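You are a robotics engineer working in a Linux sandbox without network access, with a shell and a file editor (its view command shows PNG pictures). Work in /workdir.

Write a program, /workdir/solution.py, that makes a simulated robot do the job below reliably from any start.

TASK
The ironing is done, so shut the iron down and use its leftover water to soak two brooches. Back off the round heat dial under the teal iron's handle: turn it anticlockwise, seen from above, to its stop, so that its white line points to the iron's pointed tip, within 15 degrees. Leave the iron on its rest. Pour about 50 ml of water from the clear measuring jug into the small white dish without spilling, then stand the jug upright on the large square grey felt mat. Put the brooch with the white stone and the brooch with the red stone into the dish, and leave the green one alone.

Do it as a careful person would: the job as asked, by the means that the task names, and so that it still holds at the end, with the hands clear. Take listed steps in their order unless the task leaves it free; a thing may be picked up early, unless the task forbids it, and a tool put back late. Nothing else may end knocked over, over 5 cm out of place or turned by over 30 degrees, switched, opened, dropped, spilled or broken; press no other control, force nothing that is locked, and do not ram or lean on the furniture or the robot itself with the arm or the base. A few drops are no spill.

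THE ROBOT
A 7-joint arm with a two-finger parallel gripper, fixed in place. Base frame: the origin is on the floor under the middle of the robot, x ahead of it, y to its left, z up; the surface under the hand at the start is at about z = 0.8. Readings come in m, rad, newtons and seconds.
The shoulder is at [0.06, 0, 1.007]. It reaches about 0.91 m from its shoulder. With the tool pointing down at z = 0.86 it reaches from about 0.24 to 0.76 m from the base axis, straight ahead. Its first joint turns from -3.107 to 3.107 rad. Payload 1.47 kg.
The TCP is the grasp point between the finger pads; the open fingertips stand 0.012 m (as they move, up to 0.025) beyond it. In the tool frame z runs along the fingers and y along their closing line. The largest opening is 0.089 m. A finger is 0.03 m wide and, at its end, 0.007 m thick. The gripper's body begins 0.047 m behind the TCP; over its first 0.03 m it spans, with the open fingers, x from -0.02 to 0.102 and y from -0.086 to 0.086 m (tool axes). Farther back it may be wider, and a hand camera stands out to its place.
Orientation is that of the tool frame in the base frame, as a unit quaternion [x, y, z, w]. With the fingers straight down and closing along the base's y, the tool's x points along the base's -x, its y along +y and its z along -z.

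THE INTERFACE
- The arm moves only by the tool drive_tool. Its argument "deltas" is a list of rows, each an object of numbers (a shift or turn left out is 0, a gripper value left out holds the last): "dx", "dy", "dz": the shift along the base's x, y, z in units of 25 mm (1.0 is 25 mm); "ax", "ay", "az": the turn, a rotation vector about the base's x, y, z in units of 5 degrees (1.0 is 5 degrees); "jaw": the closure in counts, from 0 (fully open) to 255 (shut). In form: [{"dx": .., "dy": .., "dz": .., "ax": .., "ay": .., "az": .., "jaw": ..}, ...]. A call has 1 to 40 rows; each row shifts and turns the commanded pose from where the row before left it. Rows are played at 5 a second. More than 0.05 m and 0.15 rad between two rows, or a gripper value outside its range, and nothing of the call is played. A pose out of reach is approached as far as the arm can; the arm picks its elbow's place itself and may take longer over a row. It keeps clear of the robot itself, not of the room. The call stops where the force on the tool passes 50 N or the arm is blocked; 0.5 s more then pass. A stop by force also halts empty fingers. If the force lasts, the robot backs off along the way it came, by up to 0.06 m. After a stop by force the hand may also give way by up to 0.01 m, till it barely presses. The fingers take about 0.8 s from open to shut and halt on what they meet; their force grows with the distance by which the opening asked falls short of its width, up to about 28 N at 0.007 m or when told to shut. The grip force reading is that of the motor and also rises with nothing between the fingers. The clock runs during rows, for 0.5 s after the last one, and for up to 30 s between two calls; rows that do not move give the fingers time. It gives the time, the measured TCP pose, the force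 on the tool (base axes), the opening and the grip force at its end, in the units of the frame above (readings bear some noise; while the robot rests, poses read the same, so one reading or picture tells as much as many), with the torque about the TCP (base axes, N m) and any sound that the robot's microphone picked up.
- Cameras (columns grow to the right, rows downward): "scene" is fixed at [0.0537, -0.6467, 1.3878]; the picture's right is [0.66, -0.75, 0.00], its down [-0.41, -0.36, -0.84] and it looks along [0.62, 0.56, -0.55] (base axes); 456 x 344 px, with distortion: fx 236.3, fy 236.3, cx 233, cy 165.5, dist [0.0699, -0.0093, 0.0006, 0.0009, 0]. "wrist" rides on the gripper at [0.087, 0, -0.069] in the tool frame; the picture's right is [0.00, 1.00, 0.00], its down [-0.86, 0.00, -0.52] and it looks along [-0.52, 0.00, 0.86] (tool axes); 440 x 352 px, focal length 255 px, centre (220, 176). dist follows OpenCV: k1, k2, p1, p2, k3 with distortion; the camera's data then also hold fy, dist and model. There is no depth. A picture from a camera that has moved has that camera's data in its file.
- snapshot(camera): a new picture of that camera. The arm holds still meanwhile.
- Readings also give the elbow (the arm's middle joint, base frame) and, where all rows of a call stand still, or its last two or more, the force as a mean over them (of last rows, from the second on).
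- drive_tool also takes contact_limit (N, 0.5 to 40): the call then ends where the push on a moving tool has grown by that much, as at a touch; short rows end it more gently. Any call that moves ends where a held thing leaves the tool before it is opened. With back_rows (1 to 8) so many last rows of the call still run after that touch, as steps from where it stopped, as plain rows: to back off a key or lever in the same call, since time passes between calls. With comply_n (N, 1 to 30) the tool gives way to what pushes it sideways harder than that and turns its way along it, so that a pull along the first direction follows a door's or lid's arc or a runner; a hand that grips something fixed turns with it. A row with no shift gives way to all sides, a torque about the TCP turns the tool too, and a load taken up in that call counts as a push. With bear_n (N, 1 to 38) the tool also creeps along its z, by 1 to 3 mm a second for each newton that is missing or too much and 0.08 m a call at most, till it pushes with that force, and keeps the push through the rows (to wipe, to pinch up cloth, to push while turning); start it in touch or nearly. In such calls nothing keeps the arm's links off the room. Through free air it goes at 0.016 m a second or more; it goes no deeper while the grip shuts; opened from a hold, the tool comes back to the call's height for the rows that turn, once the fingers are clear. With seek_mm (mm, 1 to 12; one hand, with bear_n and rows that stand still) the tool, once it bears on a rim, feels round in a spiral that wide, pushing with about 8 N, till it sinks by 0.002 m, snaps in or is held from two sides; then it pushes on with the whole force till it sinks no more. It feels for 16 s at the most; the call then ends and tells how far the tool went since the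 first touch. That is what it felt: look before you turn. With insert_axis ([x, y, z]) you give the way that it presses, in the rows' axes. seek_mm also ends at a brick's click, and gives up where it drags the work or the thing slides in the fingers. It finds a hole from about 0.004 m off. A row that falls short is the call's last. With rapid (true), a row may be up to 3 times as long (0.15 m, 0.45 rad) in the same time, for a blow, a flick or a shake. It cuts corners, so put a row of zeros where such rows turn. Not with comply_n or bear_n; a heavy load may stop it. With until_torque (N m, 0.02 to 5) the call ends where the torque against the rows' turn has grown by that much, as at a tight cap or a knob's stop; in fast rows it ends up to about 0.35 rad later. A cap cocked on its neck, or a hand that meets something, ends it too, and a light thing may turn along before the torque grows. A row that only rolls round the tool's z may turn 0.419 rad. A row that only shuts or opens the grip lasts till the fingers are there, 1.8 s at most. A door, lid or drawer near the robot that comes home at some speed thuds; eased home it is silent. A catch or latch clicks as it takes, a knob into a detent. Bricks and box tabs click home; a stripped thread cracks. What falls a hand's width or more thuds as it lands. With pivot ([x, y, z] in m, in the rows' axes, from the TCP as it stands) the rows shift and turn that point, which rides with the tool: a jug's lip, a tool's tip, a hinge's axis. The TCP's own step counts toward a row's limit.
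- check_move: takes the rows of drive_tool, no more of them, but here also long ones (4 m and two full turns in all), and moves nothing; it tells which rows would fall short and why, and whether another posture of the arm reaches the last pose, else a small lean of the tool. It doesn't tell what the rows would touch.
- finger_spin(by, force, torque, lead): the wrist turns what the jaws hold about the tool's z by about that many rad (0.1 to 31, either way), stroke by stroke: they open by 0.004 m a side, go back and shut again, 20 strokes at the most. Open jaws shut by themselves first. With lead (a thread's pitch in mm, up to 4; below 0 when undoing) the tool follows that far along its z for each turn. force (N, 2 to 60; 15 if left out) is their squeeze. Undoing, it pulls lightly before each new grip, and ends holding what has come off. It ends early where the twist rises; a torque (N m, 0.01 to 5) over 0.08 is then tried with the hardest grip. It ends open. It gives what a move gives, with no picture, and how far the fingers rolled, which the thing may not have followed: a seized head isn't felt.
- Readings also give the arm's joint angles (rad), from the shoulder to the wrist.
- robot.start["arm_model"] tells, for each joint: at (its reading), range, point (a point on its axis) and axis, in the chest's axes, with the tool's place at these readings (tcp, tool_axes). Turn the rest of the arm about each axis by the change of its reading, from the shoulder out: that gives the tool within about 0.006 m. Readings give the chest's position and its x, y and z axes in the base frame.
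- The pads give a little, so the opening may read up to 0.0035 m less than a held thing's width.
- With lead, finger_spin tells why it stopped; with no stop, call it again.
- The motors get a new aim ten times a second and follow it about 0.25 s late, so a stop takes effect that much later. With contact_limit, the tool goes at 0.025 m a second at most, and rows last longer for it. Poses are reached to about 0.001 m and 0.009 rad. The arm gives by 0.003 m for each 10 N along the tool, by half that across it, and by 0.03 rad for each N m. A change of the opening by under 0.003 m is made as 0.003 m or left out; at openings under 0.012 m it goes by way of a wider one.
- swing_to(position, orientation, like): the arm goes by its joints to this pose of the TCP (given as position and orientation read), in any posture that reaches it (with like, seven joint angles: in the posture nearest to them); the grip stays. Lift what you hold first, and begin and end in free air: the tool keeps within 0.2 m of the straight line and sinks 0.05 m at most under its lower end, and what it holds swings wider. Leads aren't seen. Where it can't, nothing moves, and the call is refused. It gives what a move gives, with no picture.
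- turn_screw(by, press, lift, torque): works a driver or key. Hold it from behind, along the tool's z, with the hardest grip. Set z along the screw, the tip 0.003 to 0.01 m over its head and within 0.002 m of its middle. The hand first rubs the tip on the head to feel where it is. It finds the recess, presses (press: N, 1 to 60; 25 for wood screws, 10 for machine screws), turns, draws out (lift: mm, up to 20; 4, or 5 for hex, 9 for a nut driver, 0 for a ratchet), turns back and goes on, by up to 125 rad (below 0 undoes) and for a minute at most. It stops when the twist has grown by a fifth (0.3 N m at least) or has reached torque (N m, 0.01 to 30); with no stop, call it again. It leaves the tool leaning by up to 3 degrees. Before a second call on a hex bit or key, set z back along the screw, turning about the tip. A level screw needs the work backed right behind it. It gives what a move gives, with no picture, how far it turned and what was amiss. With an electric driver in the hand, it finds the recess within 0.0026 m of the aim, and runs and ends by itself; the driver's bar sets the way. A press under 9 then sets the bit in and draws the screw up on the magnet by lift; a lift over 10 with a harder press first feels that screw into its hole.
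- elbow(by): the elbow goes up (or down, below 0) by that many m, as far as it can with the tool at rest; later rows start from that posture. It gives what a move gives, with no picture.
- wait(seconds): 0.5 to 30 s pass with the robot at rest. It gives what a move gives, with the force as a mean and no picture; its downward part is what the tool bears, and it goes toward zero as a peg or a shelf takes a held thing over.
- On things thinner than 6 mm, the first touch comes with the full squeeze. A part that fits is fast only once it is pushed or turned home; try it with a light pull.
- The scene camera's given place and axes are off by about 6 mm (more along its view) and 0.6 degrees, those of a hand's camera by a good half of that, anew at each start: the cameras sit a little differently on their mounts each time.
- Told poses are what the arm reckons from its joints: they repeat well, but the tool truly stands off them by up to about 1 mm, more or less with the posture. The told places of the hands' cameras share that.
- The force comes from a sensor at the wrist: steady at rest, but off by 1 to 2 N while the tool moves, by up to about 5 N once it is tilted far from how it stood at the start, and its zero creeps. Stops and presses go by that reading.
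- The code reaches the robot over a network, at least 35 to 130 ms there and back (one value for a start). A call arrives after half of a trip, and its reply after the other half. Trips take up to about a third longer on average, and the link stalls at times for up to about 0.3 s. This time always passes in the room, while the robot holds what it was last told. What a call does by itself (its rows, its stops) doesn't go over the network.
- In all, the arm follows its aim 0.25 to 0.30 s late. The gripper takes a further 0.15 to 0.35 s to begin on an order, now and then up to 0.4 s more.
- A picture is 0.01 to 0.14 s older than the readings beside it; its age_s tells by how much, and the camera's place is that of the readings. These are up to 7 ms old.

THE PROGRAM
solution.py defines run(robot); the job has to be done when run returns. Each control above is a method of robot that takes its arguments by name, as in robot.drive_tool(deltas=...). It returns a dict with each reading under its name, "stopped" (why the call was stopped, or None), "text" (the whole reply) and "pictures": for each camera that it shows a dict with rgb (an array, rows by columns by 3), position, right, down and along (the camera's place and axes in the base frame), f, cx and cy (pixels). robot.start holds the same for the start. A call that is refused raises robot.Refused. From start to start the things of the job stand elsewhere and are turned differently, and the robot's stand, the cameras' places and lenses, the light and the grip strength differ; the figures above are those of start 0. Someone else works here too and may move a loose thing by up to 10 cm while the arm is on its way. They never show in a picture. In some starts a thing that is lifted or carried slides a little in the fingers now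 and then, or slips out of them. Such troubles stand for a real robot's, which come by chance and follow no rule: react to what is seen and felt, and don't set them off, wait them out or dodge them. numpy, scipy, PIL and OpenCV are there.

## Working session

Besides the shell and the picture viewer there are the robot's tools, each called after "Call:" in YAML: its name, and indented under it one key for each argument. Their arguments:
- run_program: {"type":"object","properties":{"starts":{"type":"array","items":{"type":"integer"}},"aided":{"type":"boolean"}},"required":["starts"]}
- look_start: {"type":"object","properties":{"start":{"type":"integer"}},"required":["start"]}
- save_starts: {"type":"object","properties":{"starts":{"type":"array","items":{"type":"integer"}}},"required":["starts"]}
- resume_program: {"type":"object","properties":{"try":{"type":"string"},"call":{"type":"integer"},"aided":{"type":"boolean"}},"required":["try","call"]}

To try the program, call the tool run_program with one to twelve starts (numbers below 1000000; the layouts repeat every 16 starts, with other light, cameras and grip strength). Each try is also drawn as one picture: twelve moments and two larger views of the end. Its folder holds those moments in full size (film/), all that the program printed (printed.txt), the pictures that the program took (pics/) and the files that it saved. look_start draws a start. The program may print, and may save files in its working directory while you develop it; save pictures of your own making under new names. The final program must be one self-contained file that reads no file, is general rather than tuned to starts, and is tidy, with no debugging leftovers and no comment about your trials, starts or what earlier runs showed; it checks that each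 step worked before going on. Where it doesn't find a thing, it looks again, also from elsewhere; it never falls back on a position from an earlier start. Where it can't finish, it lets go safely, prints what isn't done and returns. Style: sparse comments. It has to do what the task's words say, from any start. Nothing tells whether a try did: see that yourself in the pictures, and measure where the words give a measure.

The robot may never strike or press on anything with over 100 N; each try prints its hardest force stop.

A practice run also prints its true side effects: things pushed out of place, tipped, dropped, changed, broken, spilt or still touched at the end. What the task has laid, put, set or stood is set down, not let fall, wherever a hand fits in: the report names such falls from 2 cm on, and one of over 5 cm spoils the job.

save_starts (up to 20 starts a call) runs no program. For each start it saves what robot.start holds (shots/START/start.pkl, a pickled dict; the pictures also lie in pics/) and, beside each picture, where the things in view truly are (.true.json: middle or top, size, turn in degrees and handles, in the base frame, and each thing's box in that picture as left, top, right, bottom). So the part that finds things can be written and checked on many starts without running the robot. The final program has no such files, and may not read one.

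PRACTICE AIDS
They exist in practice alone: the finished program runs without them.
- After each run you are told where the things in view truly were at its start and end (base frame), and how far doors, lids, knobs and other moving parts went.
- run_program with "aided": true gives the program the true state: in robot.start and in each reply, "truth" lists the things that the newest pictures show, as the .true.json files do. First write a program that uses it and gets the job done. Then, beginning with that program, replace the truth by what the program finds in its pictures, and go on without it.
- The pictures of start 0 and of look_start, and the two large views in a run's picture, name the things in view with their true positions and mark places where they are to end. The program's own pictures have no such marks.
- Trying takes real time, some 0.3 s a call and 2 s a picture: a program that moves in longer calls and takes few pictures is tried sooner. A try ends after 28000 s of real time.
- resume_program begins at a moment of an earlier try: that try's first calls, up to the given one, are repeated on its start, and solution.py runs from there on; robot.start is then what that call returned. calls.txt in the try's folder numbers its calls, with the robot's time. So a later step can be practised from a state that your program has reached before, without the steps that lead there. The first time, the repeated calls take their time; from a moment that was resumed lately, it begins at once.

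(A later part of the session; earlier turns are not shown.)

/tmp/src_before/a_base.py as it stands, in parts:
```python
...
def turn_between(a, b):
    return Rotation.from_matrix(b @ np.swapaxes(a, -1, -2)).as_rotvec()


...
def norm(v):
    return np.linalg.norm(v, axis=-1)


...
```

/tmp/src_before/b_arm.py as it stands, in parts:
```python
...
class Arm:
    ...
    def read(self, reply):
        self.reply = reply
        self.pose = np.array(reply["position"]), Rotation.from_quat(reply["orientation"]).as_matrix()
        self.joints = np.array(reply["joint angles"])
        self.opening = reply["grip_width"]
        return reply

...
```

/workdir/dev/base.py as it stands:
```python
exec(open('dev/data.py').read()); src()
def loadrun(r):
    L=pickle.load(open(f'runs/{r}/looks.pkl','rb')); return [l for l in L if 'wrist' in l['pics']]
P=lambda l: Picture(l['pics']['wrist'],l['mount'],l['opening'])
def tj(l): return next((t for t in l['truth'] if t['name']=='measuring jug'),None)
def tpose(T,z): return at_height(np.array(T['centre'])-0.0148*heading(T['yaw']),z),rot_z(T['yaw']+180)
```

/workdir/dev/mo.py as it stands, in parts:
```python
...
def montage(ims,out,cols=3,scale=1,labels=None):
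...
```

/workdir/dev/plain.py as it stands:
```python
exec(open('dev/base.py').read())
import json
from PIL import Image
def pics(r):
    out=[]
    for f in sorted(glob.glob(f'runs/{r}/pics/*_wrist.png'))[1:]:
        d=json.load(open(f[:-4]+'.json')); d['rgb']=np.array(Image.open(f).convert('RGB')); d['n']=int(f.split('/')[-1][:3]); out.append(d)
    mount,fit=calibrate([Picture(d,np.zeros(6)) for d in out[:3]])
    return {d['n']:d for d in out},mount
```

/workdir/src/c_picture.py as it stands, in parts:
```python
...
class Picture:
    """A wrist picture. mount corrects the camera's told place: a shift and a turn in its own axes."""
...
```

Call:
run_program:
  starts: [124,125,126,127,128,129,130,131,132,133,134,135]

```text
start 124: the program ran to its end; ended at 368 s after 191 calls; force stops 0; side effects: none; picture: runs/033_start124/film.png
truly, at the start (base frame, m): iron heat dial middle [0.665, 0.19, 0.885], turned to 170.0 degrees (shut 0.0, open 270.0); measuring jug middle [0.596, 0.406, 0.872], turned -158.0 degrees; trinket dish middle [0.286, 0.164, 0.812], turned 52.0 degrees; pressing mat top [0.717, -0.173, 0.811], turned -90.0 degrees; hijab brooch middle [0.687, 0.027, 0.817], turned -90.0 degrees; hijab brooch middle [0.517, 0.047, 0.817], turned -90.0 degrees; iron middle [0.65, 0.19, 0.882], turned 0.0 degrees; iron rest middle [0.65, 0.19, 0.803], turned -90.0 degrees
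truly, at the end (base frame, m): iron heat dial middle [0.663, 0.189, 0.885], turned to 0.6 degrees (shut 0.0, open 270.0); measuring jug middle [0.566, -0.28, 0.884], turned -89.0 degrees; trinket dish middle [0.286, 0.165, 0.812], turned 53.0 degrees; pressing mat top [0.717, -0.173, 0.811], turned -90.0 degrees; iron middle [0.648, 0.189, 0.882], turned 0.0 degrees; iron rest middle [0.649, 0.189, 0.803], turned -90.0 degrees
truly, parts that move: iron heat dial turns from 0 (shut) to 270 (open) degrees: 170 at the start, 0 to 170.1 on the way, 0.6 at the end; water spray trigger turns from 0 (shut) to 20 (open) degrees: -0 at the start, -0 to -0 on the way, -0 at the end

start 125: the program ran to its end; ended at 327 s after 185 calls; force stops 0; side effects: none; picture: runs/033_start125/film.png
truly, at the start (base frame, m): iron heat dial middle [0.665, 0.24, 0.885], turned to 170.0 degrees (shut 0.0, open 270.0); measuring jug middle [0.637, 0.438, 0.872], turned 155.0 degrees; trinket dish middle [0.326, -0.055, 0.812], turned -171.0 degrees; pressing mat top [0.684, -0.16, 0.811], turned -90.0 degrees; hijab brooch middle [0.654, 0.04, 0.817], turned -90.0 degrees; hijab brooch middle [0.484, 0.06, 0.817], turned -90.0 degrees; iron middle [0.65, 0.24, 0.882], turned 0.0 degrees; iron rest middle [0.65, 0.24, 0.803], turned -90.0 degrees; left table drawer middle [0.388, 0.162, 0.676], slid to 0.0 (shut 0.0, open 0.3)
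truly, at the end (base frame, m): iron heat dial middle [0.664, 0.24, 0.885], turned to 0.3 degrees (shut 0.0, open 270.0); measuring jug middle [0.534, -0.293, 0.884], turned -108.0 degrees; trinket dish middle [0.327, -0.054, 0.812], turned -170.0 degrees; pressing mat top [0.684, -0.16, 0.811], turned -90.0 degrees; iron middle [0.649, 0.239, 0.882], turned 0.0 degrees
truly, parts that move: iron heat dial turns from 0 (shut) to 270 (open) degrees: 170 at the start, 0 to 170.1 on the way, 0.3 at the end; left table drawer slides from 0 (shut) to 300 (open) mm: 0 at the start, 0 to 0 on the way, 0 at the end; water spray trigger turns from 0 (shut) to 20 (open) degrees: -0 at the start, -0 to -0 on the way, -0 at the end; middle table drawer slides from 0 (shut) to 300 (open) mm: 0 at the start, 0 to 0 on the way, 0 at the end

start 126: the program ran to its end; ended at 292 s after 148 calls; force stops 0; side effects: none; picture: runs/033_start126/film.png
truly, at the start (base frame, m): iron heat dial middle [0.665, 0.24, 0.885], turned to 170.0 degrees (shut 0.0, open 270.0); measuring jug middle [0.599, 0.449, 0.872], turned -100.0 degrees; trinket dish middle [0.356, 0.287, 0.812], turned -2.0 degrees; pressing mat top [0.743, -0.16, 0.811], turned -90.0 degrees; hijab brooch middle [0.713, 0.04, 0.817], turned -90.0 degrees; hijab brooch middle [0.543, 0.06, 0.817], turned -90.0 degrees
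truly, at the end (base frame, m): iron heat dial middle [0.663, 0.24, 0.885], turned to 0.6 degrees (shut 0.0, open 270.0); measuring jug middle [0.579, -0.249, 0.884], turned 180.0 degrees; trinket dish middle [0.356, 0.287, 0.812], turned -2.0 degrees; pressing mat top [0.743, -0.16, 0.811], turned -90.0 degrees; iron middle [0.649, 0.24, 0.882], turned 0.0 degrees
truly, parts that move: iron heat dial turns from 0 (shut) to 270 (open) degrees: 170 at the start, 0 to 170.3 on the way, 0.6 at the end; water spray trigger turns from 0 (shut) to 20 (open) degrees: -0 at the start, -0 to -0 on the way, -0 at the end; left table drawer slides from 0 (shut) to 300 (open) mm: 0 at the start, 0 to 0 on the way, 0 at the end; middle table drawer slides from 0 (shut) to 300 (open) mm: 0 at the start, 0 to 0 on the way, 0 at the end

start 127: the program ran to its end; ended at 316 s after 172 calls; force stops 0; side effects: none; picture: runs/033_start127/film.png
truly, at the start (base frame, m): iron heat dial middle [0.665, 0.19, 0.885], turned to 170.0 degrees (shut 0.0, open 270.0); measuring jug middle [0.499, 0.371, 0.872], turned 175.0 degrees; trinket dish middle [0.393, 0.188, 0.812], turned 163.0 degrees; pressing mat top [0.75, -0.21, 0.811], turned -90.0 degrees; hijab brooch middle [0.72, -0.01, 0.817], turned -90.0 degrees; hijab brooch middle [0.55, 0.01, 0.817], turned -90.0 degrees
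truly, at the end (base frame, m): iron heat dial middle [0.664, 0.19, 0.885], turned to 0.3 degrees (shut 0.0, open 270.0); measuring jug middle [0.583, -0.304, 0.884], turned -152.0 degrees; trinket dish middle [0.393, 0.189, 0.812], turned 164.0 degrees; pressing mat top [0.75, -0.21, 0.811], turned -90.0 degrees; iron middle [0.649, 0.19, 0.882], turned 0.0 degrees; iron rest middle [0.65, 0.19, 0.803], turned -90.0 degrees
truly, parts that move: iron heat dial turns from 0 (shut) to 270 (open) degrees: 170 at the start, 0 to 170.6 on the way, 0.3 at the end; water spray trigger turns from 0 (shut) to 20 (open) degrees: -0 at the start, -0 to -0 on the way, -0 at the end

start 128: the program ran to its end; ended at 331 s after 166 calls; force stops 0; side effects: none; picture: runs/033_start128/film.png
truly, at the start (base frame, m): iron heat dial middle [0.665, 0.24, 0.885], turned to 170.0 degrees (shut 0.0, open 270.0); measuring jug middle [0.613, 0.455, 0.872], turned -93.0 degrees; trinket dish middle [0.268, -0.125, 0.812], turned 97.0 degrees; pressing mat top [0.743, -0.16, 0.811], turned -90.0 degrees; hijab brooch middle [0.713, 0.04, 0.817], turned -90.0 degrees; hijab brooch middle [0.543, 0.06, 0.817], turned -90.0 degrees
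truly, at the end (base frame, m): iron heat dial middle [0.663, 0.24, 0.885], turned to 0.6 degrees (shut 0.0, open 270.0); measuring jug middle [0.596, -0.233, 0.884], turned 99.0 degrees; trinket dish middle [0.269, -0.125, 0.812], turned 98.0 degrees; pressing mat top [0.743, -0.16, 0.811], turned -90.0 degrees; iron middle [0.648, 0.24, 0.882], turned 0.0 degrees
truly, parts that move: iron heat dial turns from 0 (shut) to 270 (open) degrees: 170 at the start, 0 to 170.8 on the way, 0.6 at the end; water spray trigger turns from 0 (shut) to 20 (open) degrees: -0 at the start, -0 to -0 on the way, -0 at the end

start 129: the program ran to its end; ended at 323 s after 158 calls; force stops 0; side effects: none; picture: runs/033_start129/film.png
truly, at the start (base frame, m): iron heat dial middle [0.665, 0.29, 0.885], turned to 170.0 degrees (shut 0.0, open 270.0); trinket dish middle [0.262, 0.321, 0.812], turned 173.0 degrees; pressing mat top [0.717, -0.097, 0.811], turned -90.0 degrees; hijab brooch middle [0.687, 0.103, 0.817], turned -90.0 degrees; hijab brooch middle [0.517, 0.123, 0.817], turned -90.0 degrees
truly, at the end (base frame, m): iron heat dial middle [0.663, 0.29, 0.885], turned to 0.3 degrees (shut 0.0, open 270.0); measuring jug middle [0.563, -0.204, 0.884], turned -111.0 degrees; trinket dish middle [0.262, 0.322, 0.812], turned 175.0 degrees; pressing mat top [0.717, -0.097, 0.811], turned -90.0 degrees
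truly, parts that move: iron heat dial turns from 0 (shut) to 270 (open) degrees: 170 at the start, 0 to 170.5 on the way, 0.3 at the end; water spray trigger turns from 0 (shut) to 20 (open) degrees: -0 at the start, -0 to -0 on the way, -0 at the end; middle table drawer slides from 0 (shut) to 300 (open) mm: 0 at the start, 0 to 0 on the way, 0 at the end

start 130: the program ran to its end; ended at 349 s after 179 calls; force stops 0; side effects: none; picture: runs/033_start130/film.png
truly, at the start (base frame, m): iron heat dial middle [0.665, 0.29, 0.885], turned to 170.0 degrees (shut 0.0, open 270.0); measuring jug middle [0.557, 0.487, 0.872], turned -48.0 degrees; trinket dish middle [0.347, 0.315, 0.812], turned -156.0 degrees; pressing mat top [0.681, -0.11, 0.811], turned -90.0 degrees; hijab brooch middle [0.651, 0.09, 0.817], turned -90.0 degrees; hijab brooch middle [0.481, 0.11, 0.817], turned -90.0 degrees; pressing mat middle [0.681, -0.11, 0.806], turned -90.0 degrees; hijab brooch middle [0.711, -0.17, 0.817], turned -90.0 degrees
truly, at the end (base frame, m): iron heat dial middle [0.662, 0.29, 0.885], turned to 0.6 degrees (shut 0.0, open 270.0); measuring jug middle [0.52, -0.2, 0.884], turned 177.0 degrees; trinket dish middle [0.347, 0.315, 0.812], turned -156.0 degrees; pressing mat top [0.681, -0.11, 0.811], turned -90.0 degrees
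truly, parts that move: iron heat dial turns from 0 (shut) to 270 (open) degrees: 170 at the start, 0 to 170.3 on the way, 0.6 at the end; water spray trigger turns from 0 (shut) to 20 (open) degrees: -0 at the start, -0 to -0 on the way, -0 at the end; left table drawer slides from 0 (shut) to 300 (open) mm: 0 at the start, 0 to 0 on the way, 0 at the end; middle table drawer slides from 0 (shut) to 300 (open) mm: 0 at the start, 0 to 0 on the way, 0 at the end

start 131: the program ran to its end; ended at 340 s after 192 calls; force stops 0; side effects: none; picture: runs/033_start131/film.png
truly, at the start (base frame, m): iron heat dial middle [0.665, 0.19, 0.885], turned to 170.0 degrees (shut 0.0, open 270.0); measuring jug middle [0.562, 0.376, 0.872], turned -167.0 degrees; trinket dish middle [0.297, -0.014, 0.812], turned 147.0 degrees; pressing mat top [0.692, -0.21, 0.811], turned -90.0 degrees; hijab brooch middle [0.662, -0.01, 0.817], turned -90.0 degrees; hijab brooch middle [0.492, 0.01, 0.817], turned -90.0 degrees
truly, at the end (base frame, m): iron heat dial middle [0.664, 0.19, 0.885], turned to 0.7 degrees (shut 0.0, open 270.0); measuring jug middle [0.541, -0.314, 0.884], turned -98.0 degrees; trinket dish middle [0.297, -0.015, 0.812], turned 146.0 degrees; pressing mat top [0.692, -0.21, 0.811], turned -90.0 degrees; iron middle [0.649, 0.19, 0.882], turned 0.0 degrees; iron rest middle [0.65, 0.19, 0.803], turned -90.0 degrees
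truly, parts that move: iron heat dial turns from 0 (shut) to 270 (open) degrees: 170 at the start, 0.7 to 170.1 on the way, 0.7 at the end; water spray trigger turns from 0 (shut) to 20 (open) degrees: -0 at the start, -0 to -0 on the way, -0 at the end

start 132: the program ran to its end; ended at 280 s after 145 calls; force stops 0; side effects: none; picture: runs/033_start132/film.png
truly, at the start (base frame, m): iron heat dial middle [0.665, 0.24, 0.885], turned to 170.0 degrees (shut 0.0, open 270.0); measuring jug middle [0.63, 0.432, 0.872], turned -91.0 degrees; trinket dish middle [0.44, 0.2, 0.812], turned 92.0 degrees; pressing mat top [0.692, -0.16, 0.811], turned -90.0 degrees; hijab brooch middle [0.662, 0.04, 0.817], turned -90.0 degrees; hijab brooch middle [0.492, 0.06, 0.817], turned -90.0 degrees; iron middle [0.65, 0.24, 0.882], turned 0.0 degrees; iron rest middle [0.65, 0.24, 0.803], turned -90.0 degrees; water spray trigger middle [0.789, 0.46, 0.98], turned to -0.0 degrees (shut 0.0, open 20.0)
truly, at the end (base frame, m): iron heat dial middle [0.663, 0.24, 0.885], turned to 0.4 degrees (shut 0.0, open 270.0); measuring jug middle [0.526, -0.255, 0.884], turned -177.0 degrees; trinket dish middle [0.44, 0.2, 0.812], turned 92.0 degrees; pressing mat top [0.692, -0.16, 0.811], turned -90.0 degrees; iron middle [0.648, 0.24, 0.882], turned 0.0 degrees
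truly, parts that move: iron heat dial turns from 0 (shut) to 270 (open) degrees: 170 at the start, 0 to 170.9 on the way, 0.4 at the end; water spray trigger turns from 0 (shut) to 20 (open) degrees: -0 at the start, -0 to -0 on the way, -0 at the end; left table drawer slides from 0 (shut) to 300 (open) mm: 0 at the start, 0 to 0 on the way, 0 at the end; middle table drawer slides from 0 (shut) to 300 (open) mm: 0 at the start, 0 to 0 on the way, 0 at the end

start 133: the program ran to its end; ended at 289 s after 151 calls; force stops 0; side effects: none; picture: runs/033_start133/film.png
truly, at the start (base frame, m): iron heat dial middle [0.665, 0.24, 0.885], turned to 170.0 degrees (shut 0.0, open 270.0); measuring jug middle [0.613, 0.42, 0.872], turned -81.0 degrees; trinket dish middle [0.266, 0.257, 0.812], turned -125.0 degrees; pressing mat top [0.735, -0.16, 0.811], turned -90.0 degrees; hijab brooch middle [0.705, 0.04, 0.817], turned -90.0 degrees; hijab brooch middle [0.535, 0.06, 0.817], turned -90.0 degrees
truly, at the end (base frame, m): iron heat dial middle [0.664, 0.239, 0.885], turned to 0.4 degrees (shut 0.0, open 270.0); measuring jug middle [0.577, -0.261, 0.884], turned -120.0 degrees; trinket dish middle [0.266, 0.257, 0.812], turned -125.0 degrees; pressing mat top [0.735, -0.16, 0.811], turned -90.0 degrees; iron middle [0.649, 0.239, 0.882], turned 0.0 degrees
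truly, parts that move: iron heat dial turns from 0 (shut) to 270 (open) degrees: 170 at the start, 0 to 170.1 on the way, 0.4 at the end; water spray trigger turns from 0 (shut) to 20 (open) degrees: -0 at the start, -0 to -0 on the way, -0 at the end

start 134: the program ran to its end; ended at 388 s after 200 calls; force stops 0; side effects: none; picture: runs/033_start134/film.png
truly, at the start (base frame, m): iron heat dial middle [0.665, 0.24, 0.885], turned to 170.0 degrees (shut 0.0, open 270.0); measuring jug middle [0.659, 0.402, 0.872], turned -3.0 degrees; trinket dish middle [0.254, 0.297, 0.812], turned -76.0 degrees; pressing mat top [0.717, -0.125, 0.811], turned -90.0 degrees; hijab brooch middle [0.687, 0.075, 0.817], turned -90.0 degrees; hijab brooch middle [0.517, 0.095, 0.817], turned -90.0 degrees; iron middle [0.65, 0.24, 0.882], turned 0.0 degrees; iron rest middle [0.65, 0.24, 0.803], turned -90.0 degrees
truly, at the end (base frame, m): iron heat dial middle [0.664, 0.239, 0.885], turned to 0.7 degrees (shut 0.0, open 270.0); measuring jug middle [0.556, -0.212, 0.884], turned -180.0 degrees; trinket dish middle [0.254, 0.298, 0.812], turned -75.0 degrees; pressing mat top [0.717, -0.125, 0.811], turned -90.0 degrees; iron middle [0.65, 0.239, 0.882], turned 0.0 degrees
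truly, parts that move: iron heat dial turns from 0 (shut) to 270 (open) degrees: 170 at the start, 0 to 170.1 on the way, 0.7 at the end; water spray trigger turns from 0 (shut) to 20 (open) degrees: -0 at the start, -0 to -0 on the way, -0 at the end; left table drawer slides from 0 (shut) to 300 (open) mm: 0 at the start, 0 to 0 on the way, 0 at the end

start 135: the program ran to its end; ended at 322 s after 167 calls; force stops 0; side effects: none; picture: runs/033_start135/film.png
truly, at the start (base frame, m): iron heat dial middle [0.665, 0.24, 0.885], turned to 170.0 degrees (shut 0.0, open 270.0); measuring jug middle [0.458, 0.443, 0.872], turned -141.0 degrees; trinket dish middle [0.257, 0.109, 0.812], turned -173.0 degrees; pressing mat top [0.717, -0.126, 0.811], turned -90.0 degrees; hijab brooch middle [0.687, 0.074, 0.817], turned -90.0 degrees; hijab brooch middle [0.517, 0.094, 0.817], turned -90.0 degrees; iron middle [0.65, 0.24, 0.882], turned 0.0 degrees; iron rest middle [0.65, 0.24, 0.803], turned -90.0 degrees
truly, at the end (base frame, m): iron heat dial middle [0.664, 0.239, 0.885], turned to 0.3 degrees (shut 0.0, open 270.0); measuring jug middle [0.568, -0.231, 0.884], turned -99.0 degrees; trinket dish middle [0.257, 0.109, 0.812], turned -173.0 degrees; pressing mat top [0.717, -0.126, 0.811], turned -90.0 degrees; iron middle [0.649, 0.239, 0.882], turned 0.0 degrees
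truly, parts that move: iron heat dial turns from 0 (shut) to 270 (open) degrees: 170 at the start, 0.1 to 170.2 on the way, 0.3 at the end; water spray trigger turns from 0 (shut) to 20 (open) degrees: -0 at the start, -0 to -0 on the way, -0 at the end
```

```bash
cd /workdir && cp solution.py dev/solution_033.py; OMP_NUM_THREADS=1 python3 dev/verify.py 033 | cut -c1-260
```

```text
124 [191 calls 367.6 s] 86:0/0.0 106:30/0.0 108:30/0.0 128:41/0.0 130:41/0.0 152:52/0.0 186:52/0.0 188:51/0.0 203:50/0.9 209:67/1.1 222:67/1.2 227:74/2.3 
125 [179 calls 326.5 s] 87:0/0.0 102:44/0.0 105:44/0.0 122:50/0.0 177:50/0.0 180:50/0.0 195:49/0.8 201:66/1.1 214:66/1.1 219:46/2.3 
126 [148 calls 292.4 s] 89:0/0.0 108:43/0.0 110:43/0.0 125:52/0.0 155:52/1.4 161:69/1.2 175:70/1.3 181:75/2.4 
127 [172 calls 315.6 s] 93:0/0.0 113:0/0.0 115:0/0.0 135:37/0.0 137:37/0.0 152:45/0.0 180:44/0.7 186:62/1.1 199:61/0.9 205:67/2.2 
128 [166 calls 330.8 s] 89:0/0.0 107:22/0.0 109:22/0.0 126:39/0.0 128:39/0.0 145:45/0.0 176:46/0.9 181:61/1.1 195:62/1.0 200:67/2.1 
129 [158 calls 323.3 s] 86:0/0.0 104:30/0.0 106:30/0.0 121:40/0.0 123:40/0.0 138:46/0.0 166:46/0.8 172:61/1.1 185:60/1.3 191:67/2.3 
130 [179 calls 349.1 s] 88:0/0.0 103:0/0.0 106:0/0.0 123:22/0.0 125:22/0.0 142:41/0.0 144:41/0.0 161:47/0.0 190:46/1.4 195:63/1.2 208:64/1.2 214:69/2.4 
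131 [186 calls 340.0 s] 85:0/0.0 103:37/0.0 105:37/0.0 120:42/0.0 123:42/0.0 142:48/0.0 185:47/0.0 187:48/0.0 202:47/1.1 208:63/1.2 211:67/1.2 221:62/1.6 226:69/2.4 
132 [145 calls 279.6 s] 89:0/0.0 105:26/0.0 108:26/0.0 125:48/0.0 152:47/0.4 158:64/1.1 161:63/1.0 171:63/1.1 177:70/2.3 
133 [151 calls 289.1 s] 95:0/0.0 110:37/0.0 113:37/0.0 128:49/0.0 158:47/1.4 163:64/1.1 177:65/1.2 182:71/2.3 
134 [200 calls 388.1 s] 119:0/0.0 134:28/0.0 136:28/0.0 151:38/0.0 153:38/0.0 169:45/0.0 197:44/1.5 203:60/1.2 230:61/1.4 235:67/2.4 
135 [167 calls 322.3 s] 84:0/0.0 105:31/0.0 107:31/0.0 124:43/0.0 126:43/0.0 146:59/0.0 174:56/1.1 180:73/1.2 193:73/1.6 200:78/2.5 
```

View /workdir/out/a.png

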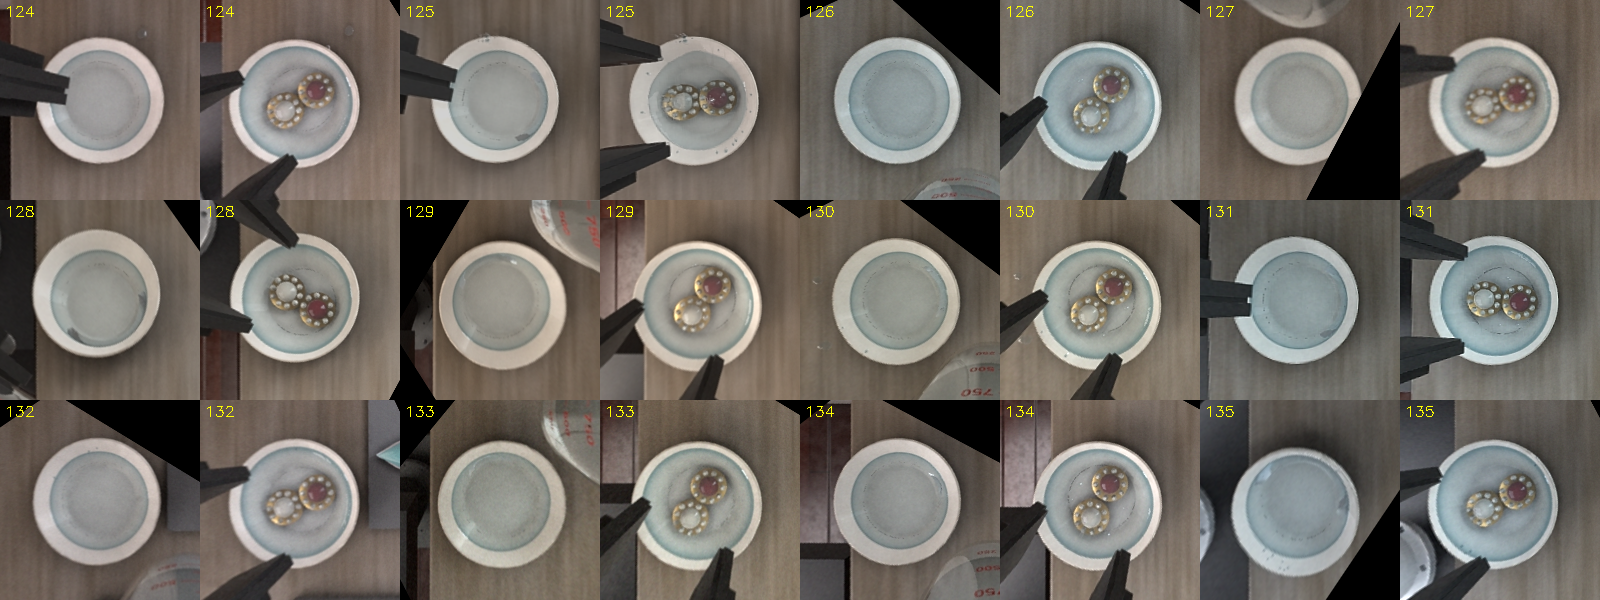

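```bash
cd /workdir && cat > /tmp/m.py <<'E'
exec(open('dev/plain.py').read())
ims=[];lab=[]
for s,a,b in ((124,172,204),(125,140,196),(131,160,203)):
    D,mount=pics(f'033_start{s}')
    ns=[n for n in D if a<=n<=b][-8:]
    ims+=[D[n]['rgb'] for n in ns]+[np.zeros_like(D[ns[0]]['rgb'])]*(8-len(ns)); lab+=[f'{s}:{n}' for n in ns]+['']*(8-len(ns))
montage(ims,'out/b.png',8,0.55,lab)
D,mount=pics('033_start135')
ns=[n for n in D if 107<=n<=146]
for n in ns:
    p=Picture(D[n],mount,0.006); v=np.degrees(turn_between(Picture(D[84],mount).tool,p.tool)); print(n,p.tcp,v.round(2), norm(v[:2]).round(2))
montage([D[n]['rgb'] for n in ns if n>=117],'out/a.png',4,1,[str(n) for n in ns if n>=117])
E
python3 /tmp/m.py; for s in 124 125 131; do echo $s; awk '$1>=135' runs/033_start$s/calls.txt | awk '{printf "%s:%s:%s ",$1,int($2),substr($4,1,5)}' | cut -c1-700; echo; done
```

```text
107 [0.2714 0.3094 0.9635] [0.3  0.18 0.71] 0.35
112 [0.2795 0.014  0.9727] [-49.47  10.79  -0.3 ] 50.63
114 [0.2811 0.0205 0.9688] [-53.47  10.98   0.6 ] 54.59
116 [0.281  0.023  0.9679] [-55.17  11.1    0.47] 56.28
118 [0.281  0.0229 0.968 ] [-55.15  11.09   0.46] 56.26
120 [0.281  0.0229 0.968 ] [-55.15  11.09   0.47] 56.26
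124 [0.2739 0.3096 0.9624] [0.15 0.56 0.64] 0.58
126 [0.274  0.3095 0.9625] [0.15 0.55 0.63] 0.57
131 [0.2791 0.0167 0.9727] [-49.34  10.13   0.14] 50.36
133 [0.28   0.0219 0.9687] [-53.79  10.48  -0.11] 54.8
135 [0.2797 0.0232 0.967 ] [-55.1   11.34  -0.44] 56.26
138 [0.2805 0.0237 0.9667] [-55.59  11.1   -0.6 ] 56.69
140 [0.2804 0.0237 0.9667] [-55.59  11.11  -0.6 ] 56.69
142 [0.2804 0.0237 0.9667] [-55.59  11.11  -0.6 ] 56.69
146 [0.2737 0.3088 0.9613] [0.22 0.68 0.4 ] 0.71
124
135:269:drive 136:271:swing 137:274:swing 138:274:snaps 139:276:drive 140:277:drive 141:280:drive 142:281:drive 143:282:drive 144:285:drive 145:285:check 146:288:drive 147:290:wait 148:291:drive 149:293:drive 150:293:snaps 151:297:swing 152:297:snaps 153:302:swing 154:302:snaps 155:305:swing 156:305:snaps 157:307:drive 158:308:swing 159:308:snaps 160:310:drive 161:312:drive 162:314:drive 163:315:drive 164:317:drive 165:319:drive 166:319:check 167:326:drive 168:326:snaps 169:327:drive 170:331:drive 171:332:drive 172:334:drive 173:335:snaps 174:336:drive 175:339:swing 176:339:snaps 177:341:drive 178:343:drive 179:346:drive 180:347:drive 181:348:drive 182:351:drive 183:351:check 184:357:drive 1

125
135:254:snaps 136:256:swing 137:257:swing 138:259:swing 139:262:swing 140:263:snaps 141:265:swing 142:265:snaps 143:267:swing 144:267:snaps 145:269:drive 146:271:swing 147:271:snaps 148:273:drive 149:274:drive 150:277:drive 151:278:drive 152:279:drive 153:282:drive 154:282:check 155:287:drive 156:287:snaps 157:288:drive 158:291:drive 159:293:drive 160:295:drive 161:295:snaps 162:297:drive 163:299:swing 164:299:snaps 165:302:drive 166:304:drive 167:306:drive 168:307:drive 169:309:drive 170:311:drive 171:311:check 172:316:drive 173:316:snaps 174:317:drive 175:320:drive 176:321:drive 177:324:drive 178:324:snaps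 179:326:swing 

131
135:257:drive 136:258:drive 137:260:drive 138:262:drive 139:263:wait 140:264:drive 141:267:drive 142:267:snaps 143:268:swing 144:270:swing 145:271:swing 146:275:swing 147:275:snaps 148:278:swing 149:278:snaps 150:280:swing 151:280:snaps 152:282:drive 153:284:swing 154:284:snaps 155:286:drive 156:287:drive 157:290:drive 158:291:drive 159:292:drive 160:294:drive 161:294:check 162:302:drive 163:302:snaps 164:303:drive 165:306:drive 166:308:drive 167:310:drive 168:310:snaps 169:312:drive 170:314:swing 171:314:snaps 172:315:drive 173:317:drive 174:319:drive 175:320:drive 176:322:drive 177:324:drive 178:324:check 179:329:drive 180:329:snaps 181:330:drive 182:333:drive 183:335:drive 184:337:drive 1
```

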